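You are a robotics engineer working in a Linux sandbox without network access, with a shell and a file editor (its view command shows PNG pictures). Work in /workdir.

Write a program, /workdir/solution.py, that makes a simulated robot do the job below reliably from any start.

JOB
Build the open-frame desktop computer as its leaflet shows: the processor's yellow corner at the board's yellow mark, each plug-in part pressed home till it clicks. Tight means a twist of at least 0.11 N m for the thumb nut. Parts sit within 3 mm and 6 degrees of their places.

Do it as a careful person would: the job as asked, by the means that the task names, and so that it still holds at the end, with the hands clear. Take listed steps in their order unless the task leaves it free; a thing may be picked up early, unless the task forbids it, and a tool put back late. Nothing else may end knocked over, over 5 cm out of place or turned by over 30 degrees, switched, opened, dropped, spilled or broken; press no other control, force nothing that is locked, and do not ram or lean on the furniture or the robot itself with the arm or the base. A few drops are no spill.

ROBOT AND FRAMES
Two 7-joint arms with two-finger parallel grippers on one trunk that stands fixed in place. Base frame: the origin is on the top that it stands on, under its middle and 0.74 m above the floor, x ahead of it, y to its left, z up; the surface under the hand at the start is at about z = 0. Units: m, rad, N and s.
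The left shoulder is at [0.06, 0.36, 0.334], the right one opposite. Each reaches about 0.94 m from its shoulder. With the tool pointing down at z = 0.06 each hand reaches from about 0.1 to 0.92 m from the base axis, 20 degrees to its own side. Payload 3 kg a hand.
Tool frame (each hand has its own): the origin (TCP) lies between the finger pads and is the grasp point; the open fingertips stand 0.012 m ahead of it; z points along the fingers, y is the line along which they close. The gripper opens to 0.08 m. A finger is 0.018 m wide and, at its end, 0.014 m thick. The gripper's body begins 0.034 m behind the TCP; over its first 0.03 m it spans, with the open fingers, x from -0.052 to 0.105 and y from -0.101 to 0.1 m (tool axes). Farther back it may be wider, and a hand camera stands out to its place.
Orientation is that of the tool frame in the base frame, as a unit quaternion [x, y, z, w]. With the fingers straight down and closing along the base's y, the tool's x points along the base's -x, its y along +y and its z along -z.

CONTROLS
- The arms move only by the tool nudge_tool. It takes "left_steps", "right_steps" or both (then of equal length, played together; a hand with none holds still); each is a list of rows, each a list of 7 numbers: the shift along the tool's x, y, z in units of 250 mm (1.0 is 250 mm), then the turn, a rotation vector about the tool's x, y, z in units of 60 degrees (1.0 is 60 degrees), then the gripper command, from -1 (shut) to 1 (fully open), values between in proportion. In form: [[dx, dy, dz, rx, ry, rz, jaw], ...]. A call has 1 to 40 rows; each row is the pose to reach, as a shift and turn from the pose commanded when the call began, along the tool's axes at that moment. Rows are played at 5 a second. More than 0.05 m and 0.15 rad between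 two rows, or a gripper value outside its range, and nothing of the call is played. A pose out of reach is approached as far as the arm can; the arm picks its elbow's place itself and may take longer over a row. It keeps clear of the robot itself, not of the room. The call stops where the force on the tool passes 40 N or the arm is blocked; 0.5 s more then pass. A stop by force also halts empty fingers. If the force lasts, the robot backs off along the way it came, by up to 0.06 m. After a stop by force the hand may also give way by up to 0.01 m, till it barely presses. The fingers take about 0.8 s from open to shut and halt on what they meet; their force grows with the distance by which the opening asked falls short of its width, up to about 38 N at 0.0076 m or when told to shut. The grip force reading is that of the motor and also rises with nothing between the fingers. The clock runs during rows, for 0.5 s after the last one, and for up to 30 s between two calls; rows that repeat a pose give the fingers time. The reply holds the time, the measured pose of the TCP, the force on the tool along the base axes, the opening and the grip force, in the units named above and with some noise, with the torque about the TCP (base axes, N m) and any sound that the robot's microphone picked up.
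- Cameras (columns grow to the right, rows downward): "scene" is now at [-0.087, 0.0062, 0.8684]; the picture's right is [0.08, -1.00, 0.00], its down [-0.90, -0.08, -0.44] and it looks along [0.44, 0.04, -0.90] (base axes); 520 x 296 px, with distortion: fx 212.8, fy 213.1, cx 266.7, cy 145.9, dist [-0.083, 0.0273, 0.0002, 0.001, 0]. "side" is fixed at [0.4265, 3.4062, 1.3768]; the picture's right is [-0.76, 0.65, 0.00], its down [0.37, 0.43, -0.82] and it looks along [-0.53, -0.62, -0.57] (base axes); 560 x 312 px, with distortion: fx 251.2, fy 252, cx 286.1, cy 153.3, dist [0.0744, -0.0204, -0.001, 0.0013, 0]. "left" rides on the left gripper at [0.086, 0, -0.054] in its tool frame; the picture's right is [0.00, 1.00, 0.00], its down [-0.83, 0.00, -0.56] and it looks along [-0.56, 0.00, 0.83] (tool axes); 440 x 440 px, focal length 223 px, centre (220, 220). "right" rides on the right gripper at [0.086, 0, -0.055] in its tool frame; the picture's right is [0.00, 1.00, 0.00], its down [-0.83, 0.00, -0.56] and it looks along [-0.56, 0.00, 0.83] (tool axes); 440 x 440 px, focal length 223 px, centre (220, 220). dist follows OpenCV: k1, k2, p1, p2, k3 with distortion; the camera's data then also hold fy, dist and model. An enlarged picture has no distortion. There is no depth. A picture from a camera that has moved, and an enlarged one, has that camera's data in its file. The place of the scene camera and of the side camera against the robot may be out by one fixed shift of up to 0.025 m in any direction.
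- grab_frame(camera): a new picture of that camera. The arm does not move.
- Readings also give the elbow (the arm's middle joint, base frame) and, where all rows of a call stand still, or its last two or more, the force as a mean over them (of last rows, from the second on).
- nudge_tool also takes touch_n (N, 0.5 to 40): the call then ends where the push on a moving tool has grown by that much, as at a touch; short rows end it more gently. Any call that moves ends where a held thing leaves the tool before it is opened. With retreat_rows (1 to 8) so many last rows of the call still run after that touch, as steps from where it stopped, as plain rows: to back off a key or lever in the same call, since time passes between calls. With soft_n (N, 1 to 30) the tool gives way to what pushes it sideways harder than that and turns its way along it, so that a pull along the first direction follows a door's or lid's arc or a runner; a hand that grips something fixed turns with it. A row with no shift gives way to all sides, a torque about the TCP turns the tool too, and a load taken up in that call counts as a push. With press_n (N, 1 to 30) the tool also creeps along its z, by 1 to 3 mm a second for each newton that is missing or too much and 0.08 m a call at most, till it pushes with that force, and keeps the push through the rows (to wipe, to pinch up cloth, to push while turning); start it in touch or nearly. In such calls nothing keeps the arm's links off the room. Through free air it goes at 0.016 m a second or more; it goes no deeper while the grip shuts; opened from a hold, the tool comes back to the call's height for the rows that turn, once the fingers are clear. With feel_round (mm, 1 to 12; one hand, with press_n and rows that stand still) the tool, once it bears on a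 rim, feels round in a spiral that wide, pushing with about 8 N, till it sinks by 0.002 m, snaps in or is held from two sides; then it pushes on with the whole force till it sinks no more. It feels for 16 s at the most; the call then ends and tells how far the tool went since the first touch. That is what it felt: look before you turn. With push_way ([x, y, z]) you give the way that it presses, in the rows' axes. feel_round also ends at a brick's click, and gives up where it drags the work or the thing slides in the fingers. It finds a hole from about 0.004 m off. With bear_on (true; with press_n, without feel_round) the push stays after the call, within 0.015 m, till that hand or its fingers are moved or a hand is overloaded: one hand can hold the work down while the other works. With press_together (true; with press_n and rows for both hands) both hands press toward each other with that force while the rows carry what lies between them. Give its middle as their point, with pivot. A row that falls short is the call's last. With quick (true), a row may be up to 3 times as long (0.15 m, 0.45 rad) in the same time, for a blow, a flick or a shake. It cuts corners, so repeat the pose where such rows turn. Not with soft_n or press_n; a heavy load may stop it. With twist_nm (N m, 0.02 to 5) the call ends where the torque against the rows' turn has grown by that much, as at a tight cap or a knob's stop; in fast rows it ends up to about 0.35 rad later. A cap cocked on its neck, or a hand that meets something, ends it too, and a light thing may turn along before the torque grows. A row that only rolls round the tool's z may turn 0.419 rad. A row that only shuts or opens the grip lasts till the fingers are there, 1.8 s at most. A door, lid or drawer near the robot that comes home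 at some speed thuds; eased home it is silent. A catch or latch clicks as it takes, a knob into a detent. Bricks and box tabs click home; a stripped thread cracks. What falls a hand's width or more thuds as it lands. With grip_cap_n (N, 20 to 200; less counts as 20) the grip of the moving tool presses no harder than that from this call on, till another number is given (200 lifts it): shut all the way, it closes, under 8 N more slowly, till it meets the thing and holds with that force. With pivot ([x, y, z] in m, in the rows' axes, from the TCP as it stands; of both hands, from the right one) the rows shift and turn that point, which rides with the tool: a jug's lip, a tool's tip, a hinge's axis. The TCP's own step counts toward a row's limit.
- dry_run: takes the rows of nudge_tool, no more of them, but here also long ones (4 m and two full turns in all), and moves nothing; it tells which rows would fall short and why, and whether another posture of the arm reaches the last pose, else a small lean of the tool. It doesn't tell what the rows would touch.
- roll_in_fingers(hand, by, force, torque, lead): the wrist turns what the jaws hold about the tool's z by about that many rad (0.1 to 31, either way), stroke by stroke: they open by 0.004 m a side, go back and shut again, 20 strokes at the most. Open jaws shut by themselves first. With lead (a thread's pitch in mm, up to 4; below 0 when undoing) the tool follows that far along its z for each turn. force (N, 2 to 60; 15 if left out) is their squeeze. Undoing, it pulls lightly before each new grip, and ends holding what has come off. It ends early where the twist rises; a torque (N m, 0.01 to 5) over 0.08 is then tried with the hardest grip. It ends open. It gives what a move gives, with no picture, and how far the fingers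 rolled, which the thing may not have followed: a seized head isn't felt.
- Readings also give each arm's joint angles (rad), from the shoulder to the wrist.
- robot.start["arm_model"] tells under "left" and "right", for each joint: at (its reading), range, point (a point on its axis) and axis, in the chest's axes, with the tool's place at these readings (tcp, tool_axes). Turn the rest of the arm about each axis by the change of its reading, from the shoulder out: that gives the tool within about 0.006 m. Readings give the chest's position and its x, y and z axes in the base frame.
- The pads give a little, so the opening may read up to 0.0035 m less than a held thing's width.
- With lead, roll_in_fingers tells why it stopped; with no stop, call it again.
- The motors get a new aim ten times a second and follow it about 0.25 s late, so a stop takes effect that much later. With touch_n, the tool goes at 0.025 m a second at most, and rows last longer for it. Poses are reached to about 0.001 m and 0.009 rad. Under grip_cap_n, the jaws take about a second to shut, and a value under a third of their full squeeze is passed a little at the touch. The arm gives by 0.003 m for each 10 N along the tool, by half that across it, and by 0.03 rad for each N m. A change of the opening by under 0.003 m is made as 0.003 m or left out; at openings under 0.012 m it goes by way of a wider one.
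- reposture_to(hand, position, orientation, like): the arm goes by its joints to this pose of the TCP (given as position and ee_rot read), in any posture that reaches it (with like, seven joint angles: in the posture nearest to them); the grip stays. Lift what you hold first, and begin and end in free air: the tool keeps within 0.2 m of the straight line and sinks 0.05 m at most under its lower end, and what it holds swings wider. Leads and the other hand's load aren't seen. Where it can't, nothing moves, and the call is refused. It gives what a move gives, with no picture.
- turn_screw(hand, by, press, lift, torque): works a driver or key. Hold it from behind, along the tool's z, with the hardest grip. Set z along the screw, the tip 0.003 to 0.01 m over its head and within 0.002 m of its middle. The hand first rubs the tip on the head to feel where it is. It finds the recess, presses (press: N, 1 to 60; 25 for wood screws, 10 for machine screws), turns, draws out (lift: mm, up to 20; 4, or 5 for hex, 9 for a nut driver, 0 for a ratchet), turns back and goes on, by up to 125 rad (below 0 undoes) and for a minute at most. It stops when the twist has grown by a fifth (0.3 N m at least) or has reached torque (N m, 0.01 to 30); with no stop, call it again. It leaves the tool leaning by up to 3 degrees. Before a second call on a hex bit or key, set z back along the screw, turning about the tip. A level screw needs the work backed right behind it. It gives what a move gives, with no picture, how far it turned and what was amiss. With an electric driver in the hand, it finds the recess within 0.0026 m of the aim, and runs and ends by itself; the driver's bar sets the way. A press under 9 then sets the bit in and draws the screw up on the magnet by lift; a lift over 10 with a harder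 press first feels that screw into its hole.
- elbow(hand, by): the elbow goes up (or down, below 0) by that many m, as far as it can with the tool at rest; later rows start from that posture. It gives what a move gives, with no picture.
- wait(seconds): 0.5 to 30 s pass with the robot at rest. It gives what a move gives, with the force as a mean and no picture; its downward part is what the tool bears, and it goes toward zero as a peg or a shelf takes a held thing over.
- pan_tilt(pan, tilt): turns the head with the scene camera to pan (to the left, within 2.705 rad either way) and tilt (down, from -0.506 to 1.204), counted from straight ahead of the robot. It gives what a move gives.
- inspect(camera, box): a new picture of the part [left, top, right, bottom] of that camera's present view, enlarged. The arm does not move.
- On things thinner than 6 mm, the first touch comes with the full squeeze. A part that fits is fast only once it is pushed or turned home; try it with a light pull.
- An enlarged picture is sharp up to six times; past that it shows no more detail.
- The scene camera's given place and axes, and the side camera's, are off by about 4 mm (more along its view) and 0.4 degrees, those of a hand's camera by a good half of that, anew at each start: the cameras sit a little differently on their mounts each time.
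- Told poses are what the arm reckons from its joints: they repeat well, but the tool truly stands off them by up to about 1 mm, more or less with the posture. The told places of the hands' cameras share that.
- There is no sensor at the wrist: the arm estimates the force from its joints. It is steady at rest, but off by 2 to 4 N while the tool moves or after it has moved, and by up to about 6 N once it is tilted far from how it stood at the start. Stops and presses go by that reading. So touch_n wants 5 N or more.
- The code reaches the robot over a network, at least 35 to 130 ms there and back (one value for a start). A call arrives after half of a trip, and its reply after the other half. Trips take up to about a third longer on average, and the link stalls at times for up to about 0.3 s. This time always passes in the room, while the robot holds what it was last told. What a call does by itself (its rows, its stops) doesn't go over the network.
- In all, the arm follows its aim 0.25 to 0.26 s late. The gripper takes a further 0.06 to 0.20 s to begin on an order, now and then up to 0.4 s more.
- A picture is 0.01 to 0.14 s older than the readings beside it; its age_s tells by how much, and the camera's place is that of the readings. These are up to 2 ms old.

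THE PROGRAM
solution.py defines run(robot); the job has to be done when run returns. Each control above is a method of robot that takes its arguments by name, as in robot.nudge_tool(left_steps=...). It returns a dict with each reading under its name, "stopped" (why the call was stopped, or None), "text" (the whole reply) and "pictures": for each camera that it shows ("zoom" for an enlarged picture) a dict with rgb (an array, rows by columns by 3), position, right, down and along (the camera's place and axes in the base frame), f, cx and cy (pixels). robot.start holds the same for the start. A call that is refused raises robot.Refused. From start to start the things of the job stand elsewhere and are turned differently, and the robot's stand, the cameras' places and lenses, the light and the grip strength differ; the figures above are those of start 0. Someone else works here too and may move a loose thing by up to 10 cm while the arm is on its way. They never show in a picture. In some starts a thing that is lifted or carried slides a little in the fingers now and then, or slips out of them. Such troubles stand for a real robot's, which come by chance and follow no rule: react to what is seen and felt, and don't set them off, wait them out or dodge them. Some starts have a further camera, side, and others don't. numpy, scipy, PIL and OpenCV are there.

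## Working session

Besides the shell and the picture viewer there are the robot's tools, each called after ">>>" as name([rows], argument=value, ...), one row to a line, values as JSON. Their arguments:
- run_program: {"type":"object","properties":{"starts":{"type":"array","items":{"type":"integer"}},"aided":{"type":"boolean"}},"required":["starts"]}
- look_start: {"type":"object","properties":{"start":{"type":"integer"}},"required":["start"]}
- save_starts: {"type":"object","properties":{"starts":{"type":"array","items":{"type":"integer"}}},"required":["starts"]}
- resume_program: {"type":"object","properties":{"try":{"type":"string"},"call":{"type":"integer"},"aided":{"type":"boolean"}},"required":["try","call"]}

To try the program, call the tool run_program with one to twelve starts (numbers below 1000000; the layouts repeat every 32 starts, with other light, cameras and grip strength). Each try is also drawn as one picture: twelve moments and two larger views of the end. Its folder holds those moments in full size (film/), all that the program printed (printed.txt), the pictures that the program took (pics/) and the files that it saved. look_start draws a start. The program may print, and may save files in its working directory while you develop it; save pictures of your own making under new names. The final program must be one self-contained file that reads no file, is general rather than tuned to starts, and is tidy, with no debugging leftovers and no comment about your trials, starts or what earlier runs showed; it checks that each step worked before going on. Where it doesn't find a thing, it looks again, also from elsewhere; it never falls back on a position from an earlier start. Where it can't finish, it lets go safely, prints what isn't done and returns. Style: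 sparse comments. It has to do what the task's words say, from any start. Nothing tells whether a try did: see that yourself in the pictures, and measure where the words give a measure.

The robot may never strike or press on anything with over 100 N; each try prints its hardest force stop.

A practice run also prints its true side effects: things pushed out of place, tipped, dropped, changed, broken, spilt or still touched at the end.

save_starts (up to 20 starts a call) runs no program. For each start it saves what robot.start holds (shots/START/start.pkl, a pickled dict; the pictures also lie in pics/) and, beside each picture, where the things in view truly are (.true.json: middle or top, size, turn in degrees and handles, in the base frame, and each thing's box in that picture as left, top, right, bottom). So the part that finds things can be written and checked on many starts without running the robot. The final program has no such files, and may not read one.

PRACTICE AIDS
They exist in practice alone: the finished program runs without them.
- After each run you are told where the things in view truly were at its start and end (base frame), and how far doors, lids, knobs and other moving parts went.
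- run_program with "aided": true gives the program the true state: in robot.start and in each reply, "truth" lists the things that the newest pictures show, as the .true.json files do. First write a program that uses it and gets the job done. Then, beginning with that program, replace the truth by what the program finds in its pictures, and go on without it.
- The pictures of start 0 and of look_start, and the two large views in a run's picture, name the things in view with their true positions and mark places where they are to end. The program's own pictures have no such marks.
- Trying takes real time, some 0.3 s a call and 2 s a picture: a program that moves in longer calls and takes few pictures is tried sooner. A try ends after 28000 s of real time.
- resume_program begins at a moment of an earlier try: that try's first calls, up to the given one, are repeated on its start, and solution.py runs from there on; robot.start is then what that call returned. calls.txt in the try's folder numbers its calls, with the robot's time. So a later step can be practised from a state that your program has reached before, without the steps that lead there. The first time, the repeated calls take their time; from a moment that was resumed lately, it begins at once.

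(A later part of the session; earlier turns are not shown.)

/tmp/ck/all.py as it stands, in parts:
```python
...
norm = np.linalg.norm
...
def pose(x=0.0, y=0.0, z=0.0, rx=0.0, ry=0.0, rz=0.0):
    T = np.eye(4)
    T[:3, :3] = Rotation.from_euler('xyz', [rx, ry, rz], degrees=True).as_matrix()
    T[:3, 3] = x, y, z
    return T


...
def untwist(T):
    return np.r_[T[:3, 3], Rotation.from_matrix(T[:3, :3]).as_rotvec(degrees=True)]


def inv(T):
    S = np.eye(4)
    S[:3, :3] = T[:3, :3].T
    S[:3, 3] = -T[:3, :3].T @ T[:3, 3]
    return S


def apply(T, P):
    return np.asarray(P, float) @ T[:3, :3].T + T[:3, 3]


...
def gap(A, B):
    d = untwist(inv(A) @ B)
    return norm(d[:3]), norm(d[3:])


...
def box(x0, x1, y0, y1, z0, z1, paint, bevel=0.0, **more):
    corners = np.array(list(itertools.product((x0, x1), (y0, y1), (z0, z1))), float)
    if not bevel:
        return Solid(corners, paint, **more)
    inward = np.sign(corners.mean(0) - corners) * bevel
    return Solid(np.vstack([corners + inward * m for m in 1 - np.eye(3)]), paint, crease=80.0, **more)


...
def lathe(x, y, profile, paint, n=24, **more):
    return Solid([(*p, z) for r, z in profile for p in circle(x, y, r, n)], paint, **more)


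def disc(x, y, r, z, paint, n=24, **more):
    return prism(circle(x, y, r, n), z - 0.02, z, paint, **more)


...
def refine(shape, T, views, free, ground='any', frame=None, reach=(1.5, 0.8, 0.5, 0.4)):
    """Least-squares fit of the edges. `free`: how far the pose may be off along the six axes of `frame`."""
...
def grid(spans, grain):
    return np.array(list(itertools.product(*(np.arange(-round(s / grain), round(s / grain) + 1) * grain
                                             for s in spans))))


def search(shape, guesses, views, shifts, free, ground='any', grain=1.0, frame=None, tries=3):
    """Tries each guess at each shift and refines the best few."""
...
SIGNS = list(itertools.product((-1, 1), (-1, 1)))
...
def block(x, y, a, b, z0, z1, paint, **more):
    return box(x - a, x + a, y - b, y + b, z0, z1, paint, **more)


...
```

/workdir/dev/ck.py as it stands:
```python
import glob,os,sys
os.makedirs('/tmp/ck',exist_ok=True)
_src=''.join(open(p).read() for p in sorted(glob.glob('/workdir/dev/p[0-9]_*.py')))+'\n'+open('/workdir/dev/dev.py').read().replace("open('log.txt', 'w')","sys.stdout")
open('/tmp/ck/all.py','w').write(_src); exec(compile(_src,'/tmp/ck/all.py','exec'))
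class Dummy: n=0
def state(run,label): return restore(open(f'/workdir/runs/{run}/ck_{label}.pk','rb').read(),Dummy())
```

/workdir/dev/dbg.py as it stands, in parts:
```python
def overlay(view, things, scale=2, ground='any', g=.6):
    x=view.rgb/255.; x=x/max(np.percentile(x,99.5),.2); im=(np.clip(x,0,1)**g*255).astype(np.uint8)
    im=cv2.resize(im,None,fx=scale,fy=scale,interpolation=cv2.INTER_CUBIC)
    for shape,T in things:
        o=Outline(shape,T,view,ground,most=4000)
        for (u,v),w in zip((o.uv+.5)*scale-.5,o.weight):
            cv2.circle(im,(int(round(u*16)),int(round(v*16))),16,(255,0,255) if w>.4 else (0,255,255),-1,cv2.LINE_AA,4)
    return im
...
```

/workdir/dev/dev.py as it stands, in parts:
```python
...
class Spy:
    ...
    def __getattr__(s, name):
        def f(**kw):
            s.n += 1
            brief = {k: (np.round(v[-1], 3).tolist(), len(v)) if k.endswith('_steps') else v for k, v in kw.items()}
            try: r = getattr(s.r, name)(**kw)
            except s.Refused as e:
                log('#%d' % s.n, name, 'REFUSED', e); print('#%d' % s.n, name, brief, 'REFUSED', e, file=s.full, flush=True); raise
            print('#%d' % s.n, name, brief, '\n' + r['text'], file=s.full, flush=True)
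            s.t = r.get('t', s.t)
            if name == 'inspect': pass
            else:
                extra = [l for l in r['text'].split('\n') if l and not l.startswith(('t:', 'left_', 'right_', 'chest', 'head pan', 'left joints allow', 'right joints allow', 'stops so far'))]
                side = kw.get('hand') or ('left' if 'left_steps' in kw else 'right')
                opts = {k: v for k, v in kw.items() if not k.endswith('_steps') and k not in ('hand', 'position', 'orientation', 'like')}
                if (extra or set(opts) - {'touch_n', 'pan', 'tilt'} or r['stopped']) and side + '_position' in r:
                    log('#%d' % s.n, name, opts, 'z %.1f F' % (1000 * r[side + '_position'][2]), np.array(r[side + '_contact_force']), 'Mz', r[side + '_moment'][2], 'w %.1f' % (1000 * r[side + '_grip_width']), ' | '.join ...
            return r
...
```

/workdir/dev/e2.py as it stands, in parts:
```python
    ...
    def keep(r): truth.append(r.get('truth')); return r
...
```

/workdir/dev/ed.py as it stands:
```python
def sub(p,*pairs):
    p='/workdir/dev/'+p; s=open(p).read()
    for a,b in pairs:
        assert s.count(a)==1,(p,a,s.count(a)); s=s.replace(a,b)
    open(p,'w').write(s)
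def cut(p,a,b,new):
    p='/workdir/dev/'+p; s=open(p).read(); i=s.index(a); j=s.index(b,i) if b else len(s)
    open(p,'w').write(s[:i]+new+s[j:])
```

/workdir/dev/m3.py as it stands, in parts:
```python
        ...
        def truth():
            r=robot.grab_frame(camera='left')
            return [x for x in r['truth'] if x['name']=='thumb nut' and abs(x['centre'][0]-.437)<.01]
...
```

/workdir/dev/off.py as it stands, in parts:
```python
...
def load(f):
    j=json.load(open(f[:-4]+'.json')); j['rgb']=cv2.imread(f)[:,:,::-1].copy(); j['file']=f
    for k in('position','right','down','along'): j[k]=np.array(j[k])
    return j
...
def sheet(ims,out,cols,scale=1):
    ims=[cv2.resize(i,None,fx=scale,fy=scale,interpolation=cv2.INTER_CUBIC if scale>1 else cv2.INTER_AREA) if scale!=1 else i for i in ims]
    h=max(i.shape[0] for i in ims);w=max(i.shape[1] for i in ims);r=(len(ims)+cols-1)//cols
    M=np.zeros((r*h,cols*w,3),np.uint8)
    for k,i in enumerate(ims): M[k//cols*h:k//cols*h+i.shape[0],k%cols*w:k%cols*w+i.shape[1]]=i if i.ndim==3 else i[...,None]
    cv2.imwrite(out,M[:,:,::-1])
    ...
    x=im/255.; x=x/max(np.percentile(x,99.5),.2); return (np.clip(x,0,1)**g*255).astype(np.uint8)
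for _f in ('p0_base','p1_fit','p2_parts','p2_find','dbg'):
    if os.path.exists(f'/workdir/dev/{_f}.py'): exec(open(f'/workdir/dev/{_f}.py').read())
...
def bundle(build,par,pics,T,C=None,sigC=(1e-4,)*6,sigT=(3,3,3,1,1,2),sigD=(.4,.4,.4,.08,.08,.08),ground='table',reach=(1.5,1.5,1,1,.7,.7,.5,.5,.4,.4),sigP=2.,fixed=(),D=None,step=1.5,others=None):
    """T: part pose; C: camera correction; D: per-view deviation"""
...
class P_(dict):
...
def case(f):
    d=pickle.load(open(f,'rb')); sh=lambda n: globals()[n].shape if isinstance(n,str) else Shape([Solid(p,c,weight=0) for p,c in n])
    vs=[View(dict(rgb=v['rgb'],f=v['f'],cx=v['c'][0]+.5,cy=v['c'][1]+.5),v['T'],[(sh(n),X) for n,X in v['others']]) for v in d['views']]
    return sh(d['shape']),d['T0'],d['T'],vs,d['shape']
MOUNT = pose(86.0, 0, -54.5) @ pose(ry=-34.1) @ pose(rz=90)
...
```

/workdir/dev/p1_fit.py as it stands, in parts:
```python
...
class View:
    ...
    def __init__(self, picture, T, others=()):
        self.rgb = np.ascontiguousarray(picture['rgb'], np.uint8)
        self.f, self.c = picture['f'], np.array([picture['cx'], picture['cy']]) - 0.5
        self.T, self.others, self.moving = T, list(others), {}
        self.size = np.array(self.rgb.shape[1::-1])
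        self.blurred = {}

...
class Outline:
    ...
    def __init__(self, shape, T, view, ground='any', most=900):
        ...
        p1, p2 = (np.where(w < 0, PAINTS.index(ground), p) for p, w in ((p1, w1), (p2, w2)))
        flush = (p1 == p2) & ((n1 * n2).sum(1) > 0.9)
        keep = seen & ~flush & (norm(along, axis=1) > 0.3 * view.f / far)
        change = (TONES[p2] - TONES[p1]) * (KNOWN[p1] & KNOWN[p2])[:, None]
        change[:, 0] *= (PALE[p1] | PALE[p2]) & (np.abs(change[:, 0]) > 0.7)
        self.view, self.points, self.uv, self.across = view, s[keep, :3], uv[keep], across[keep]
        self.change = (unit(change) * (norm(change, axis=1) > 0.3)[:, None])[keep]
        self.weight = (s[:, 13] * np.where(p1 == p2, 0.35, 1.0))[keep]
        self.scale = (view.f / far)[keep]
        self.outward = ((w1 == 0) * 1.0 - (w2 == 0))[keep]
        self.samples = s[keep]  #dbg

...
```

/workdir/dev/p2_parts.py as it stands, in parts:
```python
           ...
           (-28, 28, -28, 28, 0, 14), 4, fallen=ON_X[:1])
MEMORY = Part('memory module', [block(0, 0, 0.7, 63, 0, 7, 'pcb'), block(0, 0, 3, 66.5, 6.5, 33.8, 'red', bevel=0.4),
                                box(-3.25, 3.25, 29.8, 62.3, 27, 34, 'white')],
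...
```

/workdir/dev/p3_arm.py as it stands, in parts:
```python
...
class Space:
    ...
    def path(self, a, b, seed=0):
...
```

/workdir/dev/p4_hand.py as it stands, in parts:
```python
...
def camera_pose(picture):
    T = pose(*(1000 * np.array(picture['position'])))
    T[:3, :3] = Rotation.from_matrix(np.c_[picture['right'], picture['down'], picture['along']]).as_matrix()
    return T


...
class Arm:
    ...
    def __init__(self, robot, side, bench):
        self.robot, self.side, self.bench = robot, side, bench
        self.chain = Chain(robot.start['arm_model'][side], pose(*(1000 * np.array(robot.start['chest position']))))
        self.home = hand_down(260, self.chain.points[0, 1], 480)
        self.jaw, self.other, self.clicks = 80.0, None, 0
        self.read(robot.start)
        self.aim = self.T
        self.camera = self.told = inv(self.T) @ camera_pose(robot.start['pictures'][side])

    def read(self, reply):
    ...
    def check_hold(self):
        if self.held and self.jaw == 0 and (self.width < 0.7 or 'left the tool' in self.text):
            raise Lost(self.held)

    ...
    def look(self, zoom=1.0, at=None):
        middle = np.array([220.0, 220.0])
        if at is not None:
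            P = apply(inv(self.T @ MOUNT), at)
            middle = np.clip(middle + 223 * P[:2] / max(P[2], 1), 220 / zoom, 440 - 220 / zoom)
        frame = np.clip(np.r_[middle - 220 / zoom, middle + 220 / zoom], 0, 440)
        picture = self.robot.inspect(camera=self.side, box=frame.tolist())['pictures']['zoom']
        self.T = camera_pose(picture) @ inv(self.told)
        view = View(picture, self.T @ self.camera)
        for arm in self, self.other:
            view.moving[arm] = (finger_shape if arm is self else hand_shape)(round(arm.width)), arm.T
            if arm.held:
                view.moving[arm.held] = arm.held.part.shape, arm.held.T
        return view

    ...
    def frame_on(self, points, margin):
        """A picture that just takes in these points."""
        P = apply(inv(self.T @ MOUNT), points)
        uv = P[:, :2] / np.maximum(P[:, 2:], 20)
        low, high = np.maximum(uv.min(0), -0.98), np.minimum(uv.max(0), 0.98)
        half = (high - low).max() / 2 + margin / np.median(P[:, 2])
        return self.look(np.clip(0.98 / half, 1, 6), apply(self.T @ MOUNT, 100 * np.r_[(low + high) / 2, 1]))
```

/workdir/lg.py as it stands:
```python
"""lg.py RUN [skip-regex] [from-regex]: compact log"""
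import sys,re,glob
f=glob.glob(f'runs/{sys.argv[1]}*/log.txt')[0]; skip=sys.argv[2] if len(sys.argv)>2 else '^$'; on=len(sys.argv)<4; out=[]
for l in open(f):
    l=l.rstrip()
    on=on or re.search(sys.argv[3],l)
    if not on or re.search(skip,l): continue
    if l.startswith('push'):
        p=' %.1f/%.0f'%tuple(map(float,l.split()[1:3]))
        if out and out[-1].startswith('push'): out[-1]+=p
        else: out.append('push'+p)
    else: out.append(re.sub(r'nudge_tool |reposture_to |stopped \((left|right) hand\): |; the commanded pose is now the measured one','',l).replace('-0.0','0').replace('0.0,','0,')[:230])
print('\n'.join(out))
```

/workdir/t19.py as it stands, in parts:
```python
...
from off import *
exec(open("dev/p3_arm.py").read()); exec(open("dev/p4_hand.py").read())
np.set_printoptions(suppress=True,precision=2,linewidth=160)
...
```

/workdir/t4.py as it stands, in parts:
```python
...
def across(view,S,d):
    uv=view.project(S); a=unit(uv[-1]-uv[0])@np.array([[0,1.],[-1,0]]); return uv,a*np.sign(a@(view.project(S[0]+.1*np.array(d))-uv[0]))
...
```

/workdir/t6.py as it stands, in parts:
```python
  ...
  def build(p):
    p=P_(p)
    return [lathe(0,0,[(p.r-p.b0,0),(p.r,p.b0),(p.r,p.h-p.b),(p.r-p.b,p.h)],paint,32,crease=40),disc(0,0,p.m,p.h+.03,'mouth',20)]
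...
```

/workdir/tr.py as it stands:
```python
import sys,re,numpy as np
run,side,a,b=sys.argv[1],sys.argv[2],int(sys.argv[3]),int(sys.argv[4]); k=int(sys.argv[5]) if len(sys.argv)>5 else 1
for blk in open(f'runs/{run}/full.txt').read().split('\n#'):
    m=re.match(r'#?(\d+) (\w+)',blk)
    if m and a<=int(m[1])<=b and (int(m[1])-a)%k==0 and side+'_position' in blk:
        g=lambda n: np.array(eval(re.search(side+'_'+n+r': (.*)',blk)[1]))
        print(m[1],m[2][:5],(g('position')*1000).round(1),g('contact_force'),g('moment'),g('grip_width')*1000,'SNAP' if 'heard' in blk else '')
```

```bash
cd /workdir
python3 - <<'E'
import sys; sys.path.insert(0,'dev')
from ed import *
sub('p4_hand.py',
("self.camera = self.told = inv(self.T)","self.camera = inv(self.T)"),
("""        picture = self.robot.inspect(camera=self.side, box=frame.tolist())['pictures']['zoom']
        self.T = camera_pose(picture) @ inv(self.told)
""","""        self.read(self.robot.wait(seconds=0.5))
        self.check_hold()
        picture = self.robot.inspect(camera=self.side, box=frame.tolist())['pictures']['zoom']
"""))
sub('dev.py',("if name == 'inspect': pass","if name == 'inspect' or name == 'wait' and 'heard' not in r['text'] and not r['stopped']: pass"))
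sub('off.py',("for _f in (","for _f in ("))
E
sed -n 22,25p dev/off.py; sed -n 107,113p dev/off.py; cat > t20.py <<'E'
import sys,time; sys.path.insert(0,'dev')
from off import *
exec(open("dev/p3_arm.py").read()); exec(open("dev/p4_hand.py").read()); exec(open("dev/p5_bench.py").read())
np.set_printoptions(suppress=True,precision=1,linewidth=160)
g={}; exec(open('dev/ck.py').read(),g); job=g['state']('026_start0','drive'); A=job.bench.arms
ims=[]
for f in sorted(glob.glob('runs/026_start0/*_held.pk'))+sorted(glob.glob('runs/024_start0/*_held.pk'))[:2]+sorted(glob.glob('runs/017_start0/*_held.pk'))[:10:3]:
    sh,T0,T,vs,n=case(f); tool=vs[0].others[-2][1] if gap(vs[0].others[-2][1],T0)[0]<150 else vs[0].others[-1][1]
    t=time.time()
    rad=norm(sh.points-sh.middle,axis=1).max(); tilt=min(0.5,(rad/60)**2)
    fit=refine(sh,T0,vs,(0.6,0.4,0.3,tilt,tilt,tilt),'any',tool)
    shifts=grid((8,0,12),1)@tool[:3,:3].T
    gs=[tool@pose(ry=a)@inv(tool)@T0 for a in range(-12,13,3)]
    free=search(sh,gs,vs,shifts,(2,0.4,2,0.3,3,0.3),'any',1,tool)
    down=search(sh,[T0],vs,(grid((0,0,8),0.5)+(0,0,6))@tool[:3,:3].T,(0.6,0.4,3,tilt,tilt,tilt),'any',0.5,tool)
    d=lambda F: untwist(inv(tool)@F.T@inv(T0)@tool)[[0,1,2,4]]
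    print(f[5:8],f[-11:-8],n[:6] if isinstance(n,str) else '',*[x for F in (fit,down,free) for x in ('| %.2f'%F.score,d(F))],'%.1fs'%(time.time()-t))
    if '386' in f or '392' in f: ims+=[overlay(vs[0],[(sh,F.T)],1) for F in (down,free)]
sheet(ims,'v/a.png',4,1)
E
python3 t20.py
```

```text
    x=im/255.; x=x/max(np.percentile(x,99.5),.2); return (np.clip(x,0,1)**g*255).astype(np.uint8)
for _f in ('p0_base','p1_fit','p2_parts','p2_find','dbg'):
    if os.path.exists(f'/workdir/dev/{_f}.py'): exec(open(f'/workdir/dev/{_f}.py').read())
np.set_printoptions(suppress=True,precision=3,linewidth=170)
import pickle
def case(f):
    d=pickle.load(open(f,'rb')); sh=lambda n: globals()[n].shape if isinstance(n,str) else Shape([Solid(p,c,weight=0) for p,c in n])
    vs=[View(dict(rgb=v['rgb'],f=v['f'],cx=v['c'][0]+.5,cy=v['c'][1]+.5),v['T'],[(sh(n),X) for n,X in v['others']]) for v in d['views']]
    return sh(d['shape']),d['T0'],d['T'],vs,d['shape']
MOUNT = pose(86.0, 0, -54.5) @ pose(ry=-34.1) @ pose(rz=90)
def replay(run,use_fix=False):
026 179 DRIVE | 0.60 [ 0.11 -0.07  0.23 -0.51] | 0.70 [-0.6  -0.1   1.74 -0.57] | 0.73 [-1.32 -0.14  3.41 -0.19] 0.3s
026 186 DRIVE | 0.59 [-0.07 -0.14 -0.    0.06] | 0.66 [-0.6  -0.2   1.08  0.18] | 0.65 [-1.01 -0.15  1.8  -0.58] 0.4s
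026 221 PROCES | 0.76 [ 0.03  0.15 -0.15 -0.17] | 0.76 [ 0.09  0.15 -0.2  -0.17] | 0.77 [ 0.08  0.16 -0.17 -0.3 ] 0.2s
026 228 PROCES | 0.71 [0.38 0.03 0.57 0.07] | 0.73 [ 0.02 -0.01  0.86 -0.03] | 0.74 [ 0.11 -0.01  0.82 -0.02] 0.3s
026 265 STICK | 0.55 [-0.46 -0.14  0.41 -0.06] | 0.57 [-0.68 -0.15  0.57 -0.02] | 0.58 [-4.54 -0.15  2.75  1.98] 0.2s
026 272 STICK | 0.55 [ 0.49  0.01 -0.17  0.06] | 0.56 [ 0.59  0.01 -0.24  0.05] | 0.69 [-0.56 -0.02  2.85 -6.31] 0.2s
026 297 WIRELE | 0.64 [-0.38  0.14 -0.19 -0.  ] | 0.64 [ 0.01  0.15 -0.44  0.  ] | 0.67 [ -2.35   0.13   2.01 -12.55] 0.2s
026 304 WIRELE | 0.65 [-0.08 -0.04 -0.01  0.  ] | 0.65 [-0.12 -0.04  0.    0.  ] | 0.69 [-2.16 -0.04  0.3   5.35] 0.2s
026 325 SINK | 0.31 [-0.52  0.13 -0.5   0.16] | 0.35 [-0.34  0.03 -0.99 -0.2 ] | 0.59 [ 0.79  0.06 -2.93 -0.34] 0.5s
026 332 SINK | 0.34 [-0.29  0.01 -0.22 -0.  ] | 0.51 [ 1.12 -0.14 -2.41 -0.15] | 0.51 [ 1.26 -0.05 -2.23  1.24] 0.6s
026 356 FAN | 0.61 [-0.66  0.13 -0.29 -0.04] | 0.61 [-0.39  0.16 -0.5   0.05] | 0.61 [-0.57  0.12 -0.37 -0.  ] 0.3s
026 362 FAN | 0.65 [ 0.38  0.06 -0.14  0.2 ] | 0.66 [ 0.52  0.08 -0.26  0.21] | 0.67 [ 0.86  0.14 -0.53  0.33] 0.4s
026 386 MEMORY | 0.35 [ 0.39 -0.2   0.12  0.12] | 0.75 [-0.89 -0.02 12.34  0.8 ] | 0.77 [-5.89  0.2  17.77  6.36] 0.2s
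026 392 MEMORY | 0.39 [0.42 0.38 0.19 0.44] | 0.75 [ 0.24  0.28 11.15 -0.11] | 0.81 [-0.16  0.28  8.01  2.91] 0.3s
026 415 MEMORY | 0.69 [ 0.28 -0.26 -0.06 -0.23] | 0.63 [ 0.04 -0.13  8.64  0.3 ] | 0.76 [-4.76  0.05 12.87  6.4 ] 0.2s
026 421 MEMORY | 0.74 [-0.27  0.3  -0.14  0.38] | 0.76 [-0.21  0.27 -0.68  0.76] | 0.75 [-4.75  0.38 12.02  6.99] 0.3s
024 176 NUT | 0.79 [-0.02  0.06 -0.14 -0.  ] | 0.79 [ 0.25  0.06 -0.34 -0.  ] | 0.83 [ 0.12  0.07 -0.   -1.68] 0.2s
024 183 NUT | 0.78 [ 0.11 -0.   -0.08 -0.  ] | 0.78 [ 0.29 -0.   -0.19 -0.  ] | 0.82 [ 0.74 -0.   -0.27 -1.74] 0.2s
017 052 SPACER | 0.75 [-0.27 -0.07  0.04 -0.  ] | 0.75 [-0.34 -0.07  0.08 -0.  ] | 0.78 [-1.12 -0.09  0.73 -0.81] 0.2s
017 085 SPACER | 0.77 [ 0.15 -0.05 -0.   -0.  ] | 0.77 [ 0.16 -0.05 -0.01 -0.  ] | 0.82 [ 0.98 -0.07 -0.38 -2.03] 0.2s
017 128 SPACER | 0.75 [-0.34 -0.19 -0.15 -0.  ] | 0.75 [-0.09 -0.19 -0.32 -0.  ] | 0.79 [ 0.03 -0.19 -0.22 -1.8 ] 0.2s
017 160 BOARD | 0.62 [ 0.18  0.09 -0.17 -0.19] | 0.62 [ 0.22  0.09 -0.35 -0.2 ] | 0.62 [ 0.22  0.1  -0.3  -0.22] 0.5s
```

View /workdir/v/a.png

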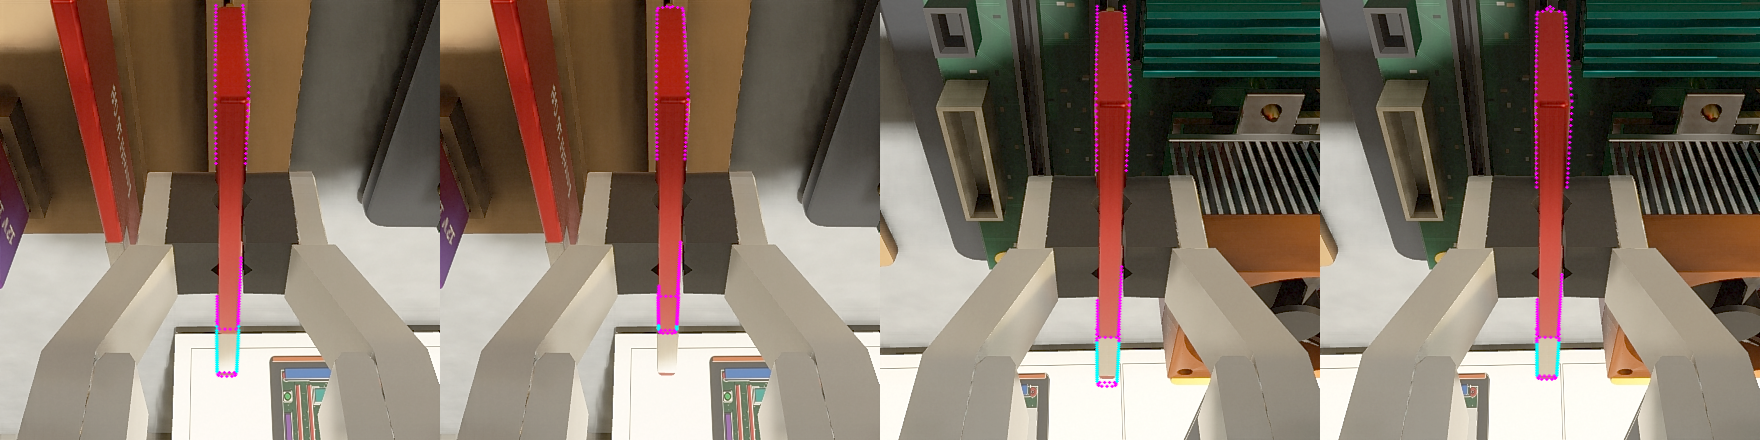

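```bash
cd /workdir && python3 - <<'E'
import sys; sys.path.insert(0,'dev')
from ed import *
sub('p1_fit.py',
("self.T, self.others, self.moving = T, list(others), {}","self.T, self.others, self.moving, self.close = T, list(others), {}, False"),
("""        self.scale = (view.f / far)[keep]
""","""        if view.close and keep.any():
            evened = self.weight / ((self.across @ self.across.T) ** 8 @ self.weight + 6) ** 0.7
            self.weight = evened * self.weight.sum() / evened.sum()
        self.scale = (view.f / far)[keep]
"""))
sub('p2_parts.py',("6.5, 33.8, 'red', bevel=0.4)","6.5, 33.8, 'red')"))
sub('p4_hand.py',("        return self.look(np.clip(0.98 / half, 1, 6), apply(self.T @ MOUNT, 100 * np.r_[(low + high) / 2, 1]))\n",
"        view = self.look(np.clip(0.98 / half, 1, 6), apply(self.T @ MOUNT, 100 * np.r_[(low + high) / 2, 1]))\n        view.close = True\n        return view\n"))
s=open('dev/off.py').read().replace("    return sh(d['shape']),d['T0']","    for v in vs: v.close=True\n    return sh(d['shape']),d['T0']").replace("'p2_find','dbg')","'p2_find','p3_arm','p4_hand','p5_bench','dbg')"); open('dev/off.py','w').write(s)
E
cat > t20.py <<'E'
import sys,time; sys.path.insert(0,'dev')
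from off import *
np.set_printoptions(suppress=True,precision=1,linewidth=160)
ims=[]
for f in sorted(glob.glob('runs/026_start0/*_held.pk'))+sorted(glob.glob('runs/024_start0/*_held.pk'))[:1]+sorted(glob.glob('runs/017_start0/*_held.pk'))[:10:9]:
    sh,T0,T,vs,n=case(f); tool=vs[0].others[-2][1] if gap(vs[0].others[-2][1],T0)[0]<150 else vs[0].others[-1][1]
    rad=norm(sh.points-sh.middle,axis=1).max(); tilt=min(0.5,(rad/60)**2)
    fit=refine(sh,T0,vs,(0.6,0.4,0.3,tilt,tilt,tilt),'any',tool)
    gs=[tool@pose(ry=a)@inv(tool)@T0 for a in (range(-8,9,2) if rad>35 else (0,))]
    down=search(sh,gs,vs,(grid((0,0,8),0.5)+(0,0,6))@tool[:3,:3].T,(0.4,0.4,2,tilt,2 if rad>35 else tilt,tilt),'any',0.5,tool)
    d=lambda F: untwist(inv(tool)@F.T@inv(T0)@tool)[[0,1,2,4]]
    print(f[5:8],f[-11:-8],n[:6] if isinstance(n,str) else '',*[x for F in (fit,down) for x in ('| %.2f'%F.score,d(F))])
    if '325' in f or '179' in f : ims+=[overlay(vs[0],[(sh,F.T)],1) for F in (fit,down)]
sheet(ims,'v/a.png',4,1)
E
python3 t20.py
```

```text
026 179 DRIVE | 0.49 [ 0.2 -0.1  0.1 -0. ] | 0.71 [-0.9 -0.1  2.6  0.1]
026 186 DRIVE | 0.55 [-0.1 -0.1  0.  -0. ] | 0.61 [-0.3 -0.1  1.   2.1]
026 221 PROCES | 0.80 [-0.   0.2 -0.1 -0.2] | 0.80 [ 0.   0.2 -0.2 -0.2]
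026 228 PROCES | 0.76 [0.2 0.  0.7 0.1] | 0.77 [-0.1 -0.   0.9  0. ]
026 265 STICK | 0.51 [-0.4 -0.1  0.4 -0.1] | 0.52 [-0.5 -0.2  0.5 -0. ]
026 272 STICK | 0.52 [ 0.4  0.  -0.1  0.1] | 0.51 [ 0.3  0.  -0.1  0. ]
026 297 WIRELE | 0.63 [-1.1  0.1  0.  -0. ] | 0.56 [-0.1  0.1 -0.4  0. ]
026 304 WIRELE | 0.64 [-0.7 -0.1  0.2 -0. ] | 0.61 [-0.2 -0.   0.1  0. ]
026 325 SINK | 0.34 [-0.8  0.2 -0.5  0.3] | 0.37 [ 0.2  0.3 -2.2 -1.1]
026 332 SINK | 0.37 [-0.2  0.  -0.2  0.2] | 0.51 [ 1.  -0.1 -2.4 -0.5]
026 356 FAN | 0.60 [-0.6  0.2 -0.3 -0. ] | 0.58 [-0.1  0.2 -0.6  0.2]
026 362 FAN | 0.63 [ 0.4  0.1 -0.1  0.2] | 0.63 [ 0.4  0.1 -0.1  0.2]
026 386 MEMORY | 0.28 [ 0.3 -0.2  0.1  0.1] | 0.72 [ 0.4 -0.1  8.6  2.7]
026 392 MEMORY | 0.30 [0.4 0.4 0.3 0.4] | 0.56 [ 0.   0.1  9.7 -7.6]
026 415 MEMORY | 0.61 [ 0.1 -0.2 -0.2  0. ] | 0.61 [ 0.1 -0.2 -0.3  0.1]
026 421 MEMORY | 0.72 [-0.3  0.2 -0.4  0.6] | 0.75 [-0.3  0.2 -0.8  1. ]
024 176 NUT | 0.76 [-0.   0.1 -0.1 -0. ] | 0.76 [ 0.1  0.1 -0.3 -0. ]
017 052 SPACER | 0.72 [-0.3 -0.1  0.  -0. ] | 0.72 [-0.2 -0.1 -0.  -0. ]
017 160 BOARD | 0.61 [ 0.2  0.1 -0.2 -0.2] | 0.61 [ 0.2  0.1 -0.2 -0.3]
```

View /workdir/v/a.png

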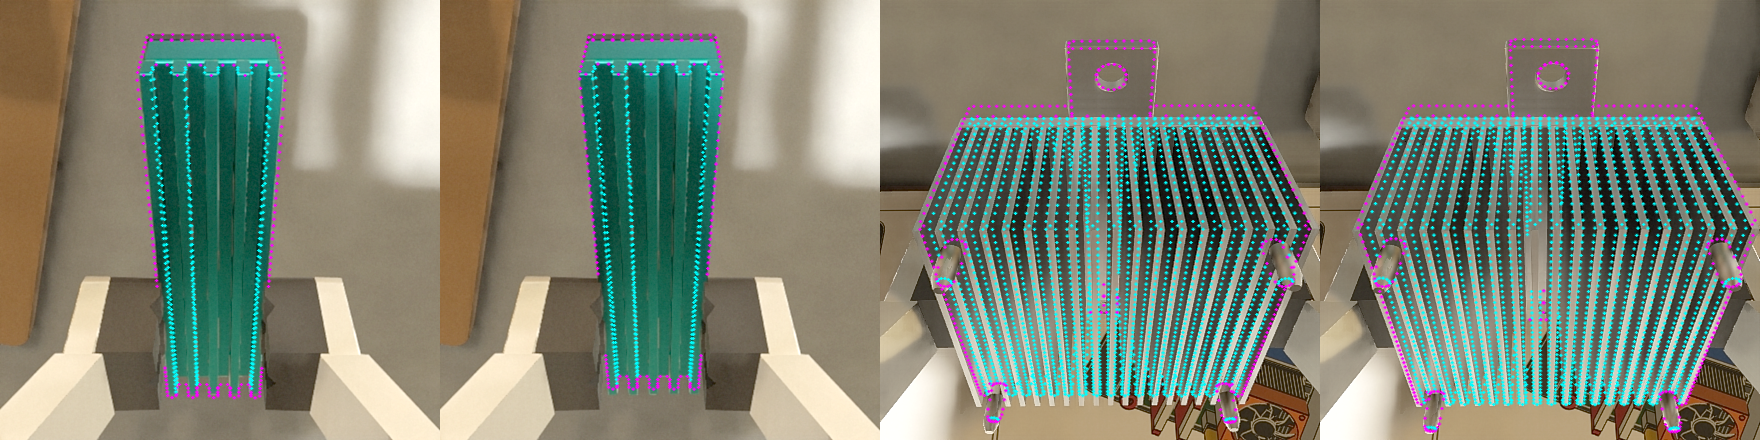

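```bash
cd /workdir && sed -n 40,96p dev/off.py | cut -c1-260
```

```text
def bind(shape):
    """per sample: solid, vertex a, vertex b, t"""
    out=[]
    for s in shape.samples:
        so=shape.solids[int(s[14])]; best=None
        for a,b,n1,n2 in so.edges:
            if np.allclose(n1,s[6:9]) and np.allclose(n2,s[9:12]):
                t=(s[:3]-a)@(b-a)/((b-a)@(b-a))
                if -1e-6<=t<=1+1e-6 and norm(a+t*(b-a)-s[:3])<1e-5: best=(a,b,t);break
        a,b,t=best
        out.append((int(s[14]),norm(so.points-a,axis=1).argmin(),norm(so.points-b,axis=1).argmin(),t))
    return out
def bundle(build,par,pics,T,C=None,sigC=(1e-4,)*6,sigT=(3,3,3,1,1,2),sigD=(.4,.4,.4,.08,.08,.08),ground='table',reach=(1.5,1.5,1,1,.7,.7,.5,.5,.4,.4),sigP=2.,fixed=(),D=None,step=1.5,others=None):
    """T: part pose; C: camera correction; D: per-view deviation"""
    C=np.eye(4) if C is None else C; par=dict(par); names=[k for k in par if k not in fixed]; par0=dict(par)
    views=[View(c,c['T'] if 'T' in c else camT(c),c.get('others',())) for c in pics]; told=[v.T for v in views]
    D=np.zeros((len(pics),6)) if D is None else D.copy(); totC=np.zeros(6); totT=np.zeros(6); n=len(names)
    for span in reach:
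        sh=Shape(build(par),step)
        off=np.cumsum([0]+[len(s.points) for s in sh.solids])
        ia=np.zeros(len(sh.samples),int); ib=ia.copy(); tt=np.zeros(len(ia))
        for i,so in enumerate(sh.solids):
            m=np.flatnonzero(sh.samples[:,14]==i)
            if not len(m): continue
            A=np.array([e[0] for e in so.edges]);B=np.array([e[1] for e in so.edges]); P=sh.samples[m,:3]
            t=np.clip(((P[:,None]-A)*(B-A)).sum(-1)/np.maximum(((B-A)**2).sum(-1),1e-12),0,1); d=norm(A+t[...,None]*(B-A)-P[:,None],axis=-1); e=d.argmin(1)
            tt[m]=t[np.arange(len(m)),e]
            ia[m]=off[i]+norm(so.points[None]-A[e][:,None],axis=-1).argmin(1); ib[m]=off[i]+norm(so.points[None]-B[e][:,None],axis=-1).argmin(1)
        dV=[(np.vstack([s.points for s in build({**par,k:par[k]+.01})])-sh.points)/.01 for k in names]
        sh.samples=np.c_[sh.samples,np.arange(len(ia))]
        Js=[];R=[]
        for i,v in enumerate(views):
            v.T=told[i]@C@twist(D[i])
            o=Outline(sh,T,v,ground,most=3000)
            if len(o.uv)<4: continue
            px=max(2.,span*np.median(o.scale)); st=max(1.,round(px/6)); offs,found=peaks(o,int(np.ceil(px/st)),st)
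            J=np.zeros((len(offs),n+12+6*len(views))); ids=o.samples[:,15].astype(int)
            for k in range(n):
                d=dV[k][ia[ids]]*(1-tt[ids,None])+dV[k][ib[ids]]*tt[ids,None]
                if d.any(): J[:,k]=((v.project(apply(T,o.points+.01*d))-o.uv)*o.across).sum(1)/.01
            J[:,n:n+6]=o.slopes(T,T); Jc=-o.slopes(T,v.T); J[:,n+6:n+12]=Jc; J[:,n+12+6*i:n+18+6*i]=Jc
            Js.append(J);R.append(np.c_[offs,found,o.weight,np.full(len(offs),px)])
        J=np.vstack(Js);offs,found,wt,px=np.vstack(R).T
        sig=np.maximum(np.r_[[sigP]*n,sigT,sigC,np.tile(sigD,len(views))],1e-4); tot=np.r_[[par[k]-par0[k] for k in names],totT,totC,D.ravel()]
        x=np.zeros(J.shape[1])
        for width in(1,.6,.4,.3):
            w=wt*found/(1+((offs-J@x)/(width*px))**2)**2/(.5*px)**2
            H=J.T*w@J+np.diag(sig**-2.); x=np.linalg.solve(H,J.T*w@offs-tot/sig**2)
        for k,nm in enumerate(names): par[nm]+=x[k]
        T=T@twist(x[n:n+6]); totT+=x[n:n+6]; C=C@twist(x[n+6:n+12]); totC+=x[n+6:n+12]; D+=x[n+12:].reshape(-1,6)
    sd=np.sqrt(np.diag(np.linalg.inv(H)))
    print(' '.join('%s=%.2f%s'%(k,par[k],'?' if sd[i]>.15 else '') for i,k in enumerate(names)))
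    print('T',show(T),'C',np.round(untwist(C),2),'score %.2f'%((wt*found*np.exp(-((offs-J@x)/(.6*px))**2)).sum()/wt.sum()))
    for i,v in enumerate(views): v.T=told[i]@C@twist(D[i])
    return par,T,C,D,views,Shape(build(par),step)
class P_(dict):
    __getattr__=dict.__getitem__
```

```bash
cd /workdir && cat > t21.py <<'E'
import sys,time; sys.path.insert(0,'dev')
from off import *
def gather(name,runs=('025','026'),skip=()):
    out=[]
    for r in runs:
        for f in sorted(glob.glob(f'runs/{r}_start*/*_loc.pk')+glob.glob(f'runs/{r}_start*/*_held.pk')):
            if pickle.load(open(f,'rb'))['shape']!=name or any(s in f for s in skip): continue
            sh,T0,T,vs,n=case(f)
            if 'loc' in f and len(vs)<2: continue
            for v in vs: out.append(dict(rgb=v.rgb,f=v.f,cx=v.c[0]+.5,cy=v.c[1]+.5,T=inv(T)@v.T,others=[(s,inv(T)@X) for s,X in v.others]))
    return out
ims=[]
def do(name,build,par,**k):
    pics=gather(name,**k); print(name,len(pics))
    par,T,C,D,views,sh=bundle(lambda p:build(P_(p)),par,pics,np.eye(4),sigT=(1e-4,)*6,sigD=(1.5,1.5,1.5,.4,.4,.4),ground='any',reach=(2,1.5,1.5,1,1,.7,.7,.5,.5,.4,.4),sigP=1.)
    ims.extend(overlay(v,[(sh,T)],1) for v in (views[0],views[2]))
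if __name__=='__main__':
  do('DRIVE',lambda p:[block(0,0,40,p.b0,0,p.z1,'black'),block(0,0,p.a,p.b,p.z1,p.z2,'teal')]+[block(0,p.pitch*k,p.af,p.t,p.z2,p.z3,'teal') for k in range(-2,3)],dict(b0=10,z1=2,a=40,b=10,z2=10,pitch=4.54,af=40,t=.92,z3=13),skip=('025_start0/187','025_start0/209'))
  do('SINK',lambda p:[block(p.pitch*k,0,p.t,p.b,p.z2,p.z3,'fins',weight=1 if abs(k)==9 else .3) for k in range(-9,10)]+[block(0,0,28,p.b,4.7,p.z2,'fins'),block(0,0,p.tab,42.5,4.7,p.z4,'steel')]+[disc(0,y*p.hole,p.r,p.z4+.03,'mouth',16) for y in(-1,1)]+[lathe(p.px*a,p.px*b,[(p.pr,p.z3),(p.pr,p.z5),(1,p.z6)],'steel',12) for a,b in SIGNS],dict(pitch=3.04,t=.7,b=28,z2=8,z3=35,tab=7.55,z4=7.5,hole=36.5,r=2.8,px=23.5,pr=1.5,z5=39.5,z6=41))
  do('STICK',lambda p:[block(0,0,p.a,p.b,0,p.z1+.5,'steel'),block(0,0,9,p.c,p.z1,p.z2,'yellow',bevel=1.2)],dict(a=6,b=2.25,z1=10.5,c=4,z2=42.2))
  do('WIRELESS',lambda p:[block(0,0,p.a,.8,0,32,'pcb'),box(-p.c,p.c,-p.d,-.8,p.z1,p.z2,'steel')],dict(a=10.5,c=9,d=3.2,z1=8,z2=29))
  sheet(ims,'v/a.png',4,.9)
E
python3 t21.py | grep -v '^T '
```

```text
DRIVE 7
b0=9.91 z1=2.12 a=39.98 b=9.72 z2=8.94? pitch=4.52 af=40.23 t=0.77 z3=12.79?
SINK 4
pitch=3.04 t=-0.00 b=28.57 z2=9.26? z3=35.41? tab=7.79 z4=8.18? hole=36.77 r=2.80 px=23.90 pr=1.62 z5=40.13? z6=41.42?
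STICK 9
a=6.10 b=2.45? z1=9.03? c=4.05 z2=41.52?
WIRELESS 9
a=10.59 c=9.53 d=3.04 z1=9.18? z2=27.87
```

View /workdir/v/a.png

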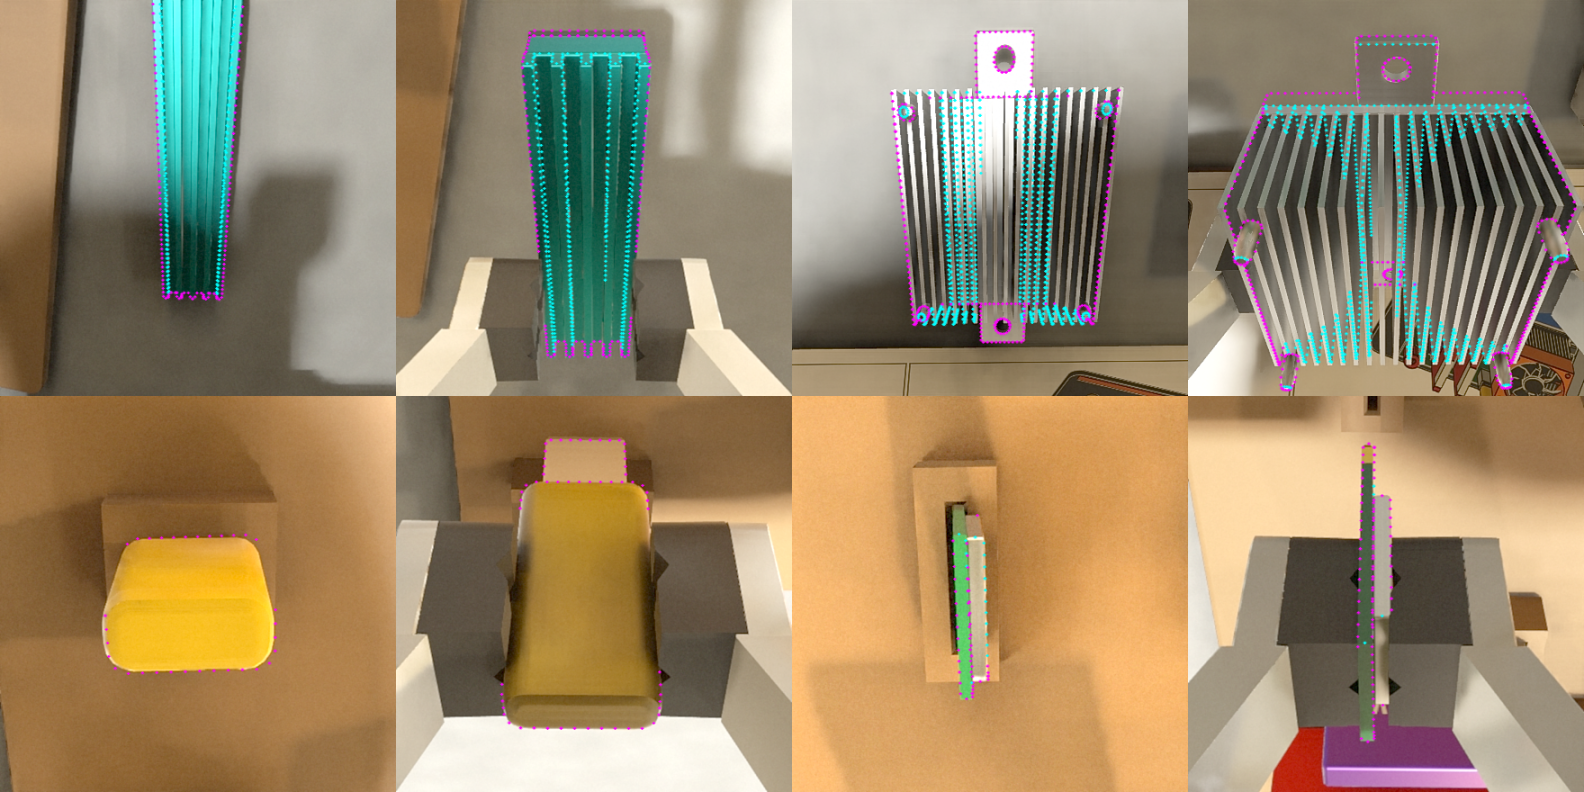

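```bash
cd /workdir && cat > t22.py <<'E'
from t21 import *
do('SINK',lambda p:[block(3.055*k,0,.5,p.b,p.z2,p.z3,'fins',weight=1 if abs(k)==9 else .3) for k in range(-9,10)]+[block(0,0,28,p.b,4.3,p.z2,'fins'),block(0,0,p.tab,p.tl,4.3,p.z4,'steel')]+[disc(0,y*p.hole,p.r,p.z4+.03,'mouth',16) for y in(-1,1)]+[lathe(p.px*a,p.px*b,[(p.pr,p.z3),(p.pr,p.z5),(1,p.z6)],'steel',12) for a,b in SIGNS],dict(b=28,z2=8.5,z3=34.5,tab=7.55,tl=42.4,z4=7.5,hole=36.5,r=2.8,px=23.5,pr=1.5,z5=39,z6=40.3))
do('FAN',lambda p:[block(0,0,28,28,0,p.h,'orange'),disc(0,0,p.r,p.h+.03,'black',48)]+[disc(p.x*a,p.x*b,p.q,p.h+.03,'mouth',12) for a,b in SIGNS],dict(h=14,r=25.8,x=23.5,q=1.85))
E
python3 t22.py | grep -v '^T '; grep -o '"name": "board rest"[^}]*' -r runs/027_start0/pics runs/00[89]*/truth.json shots/0/pics | head -2 | cut -c1-300; python3 -c "
import json;d=json.load(open('/workdir/runs/008_start0/truth.json'));print(str(d)[:200])"; grep -rl 'board rest' runs/*/ shots | head -5
```

```text
SINK 4
b=28.57 z2=7.94? z3=34.16? tab=8.17 tl=43.24 z4=7.48? hole=37.37 r=2.78 px=23.84 pr=1.38 z5=39.51? z6=40.71?
FAN 4
h=13.74 r=25.83 x=23.48 q=2.10
[[{'name': 'open computer frame', 'centre': [0.363, 0.08, 0.019], 'size': [0.215, 0.215, 0.038], 'yaw': -91.0, 'tilt': 0, 'foot_top_z': [0.0, 0.038]}, {'name': 'main board', 'centre': [0.346, 0.33, 0.
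```

```bash
cd /workdir && python3 - <<'E'
import sys; sys.path.insert(0,'dev')
from off import *
f=sorted(glob.glob('runs/026_start0/film/*.png'))[-1]; im=cv2.imread(f); print(f,im.shape)
h,w=im.shape[:2]; cv2.imwrite('v/a.png',cv2.resize(im[int(h*.35):int(h*.75),int(w*.2):int(w*.7)],None,fx=3,fy=3,interpolation=cv2.INTER_CUBIC))
E
```

```text
runs/026_start0/film/11_537s.png (400, 640, 3)
```

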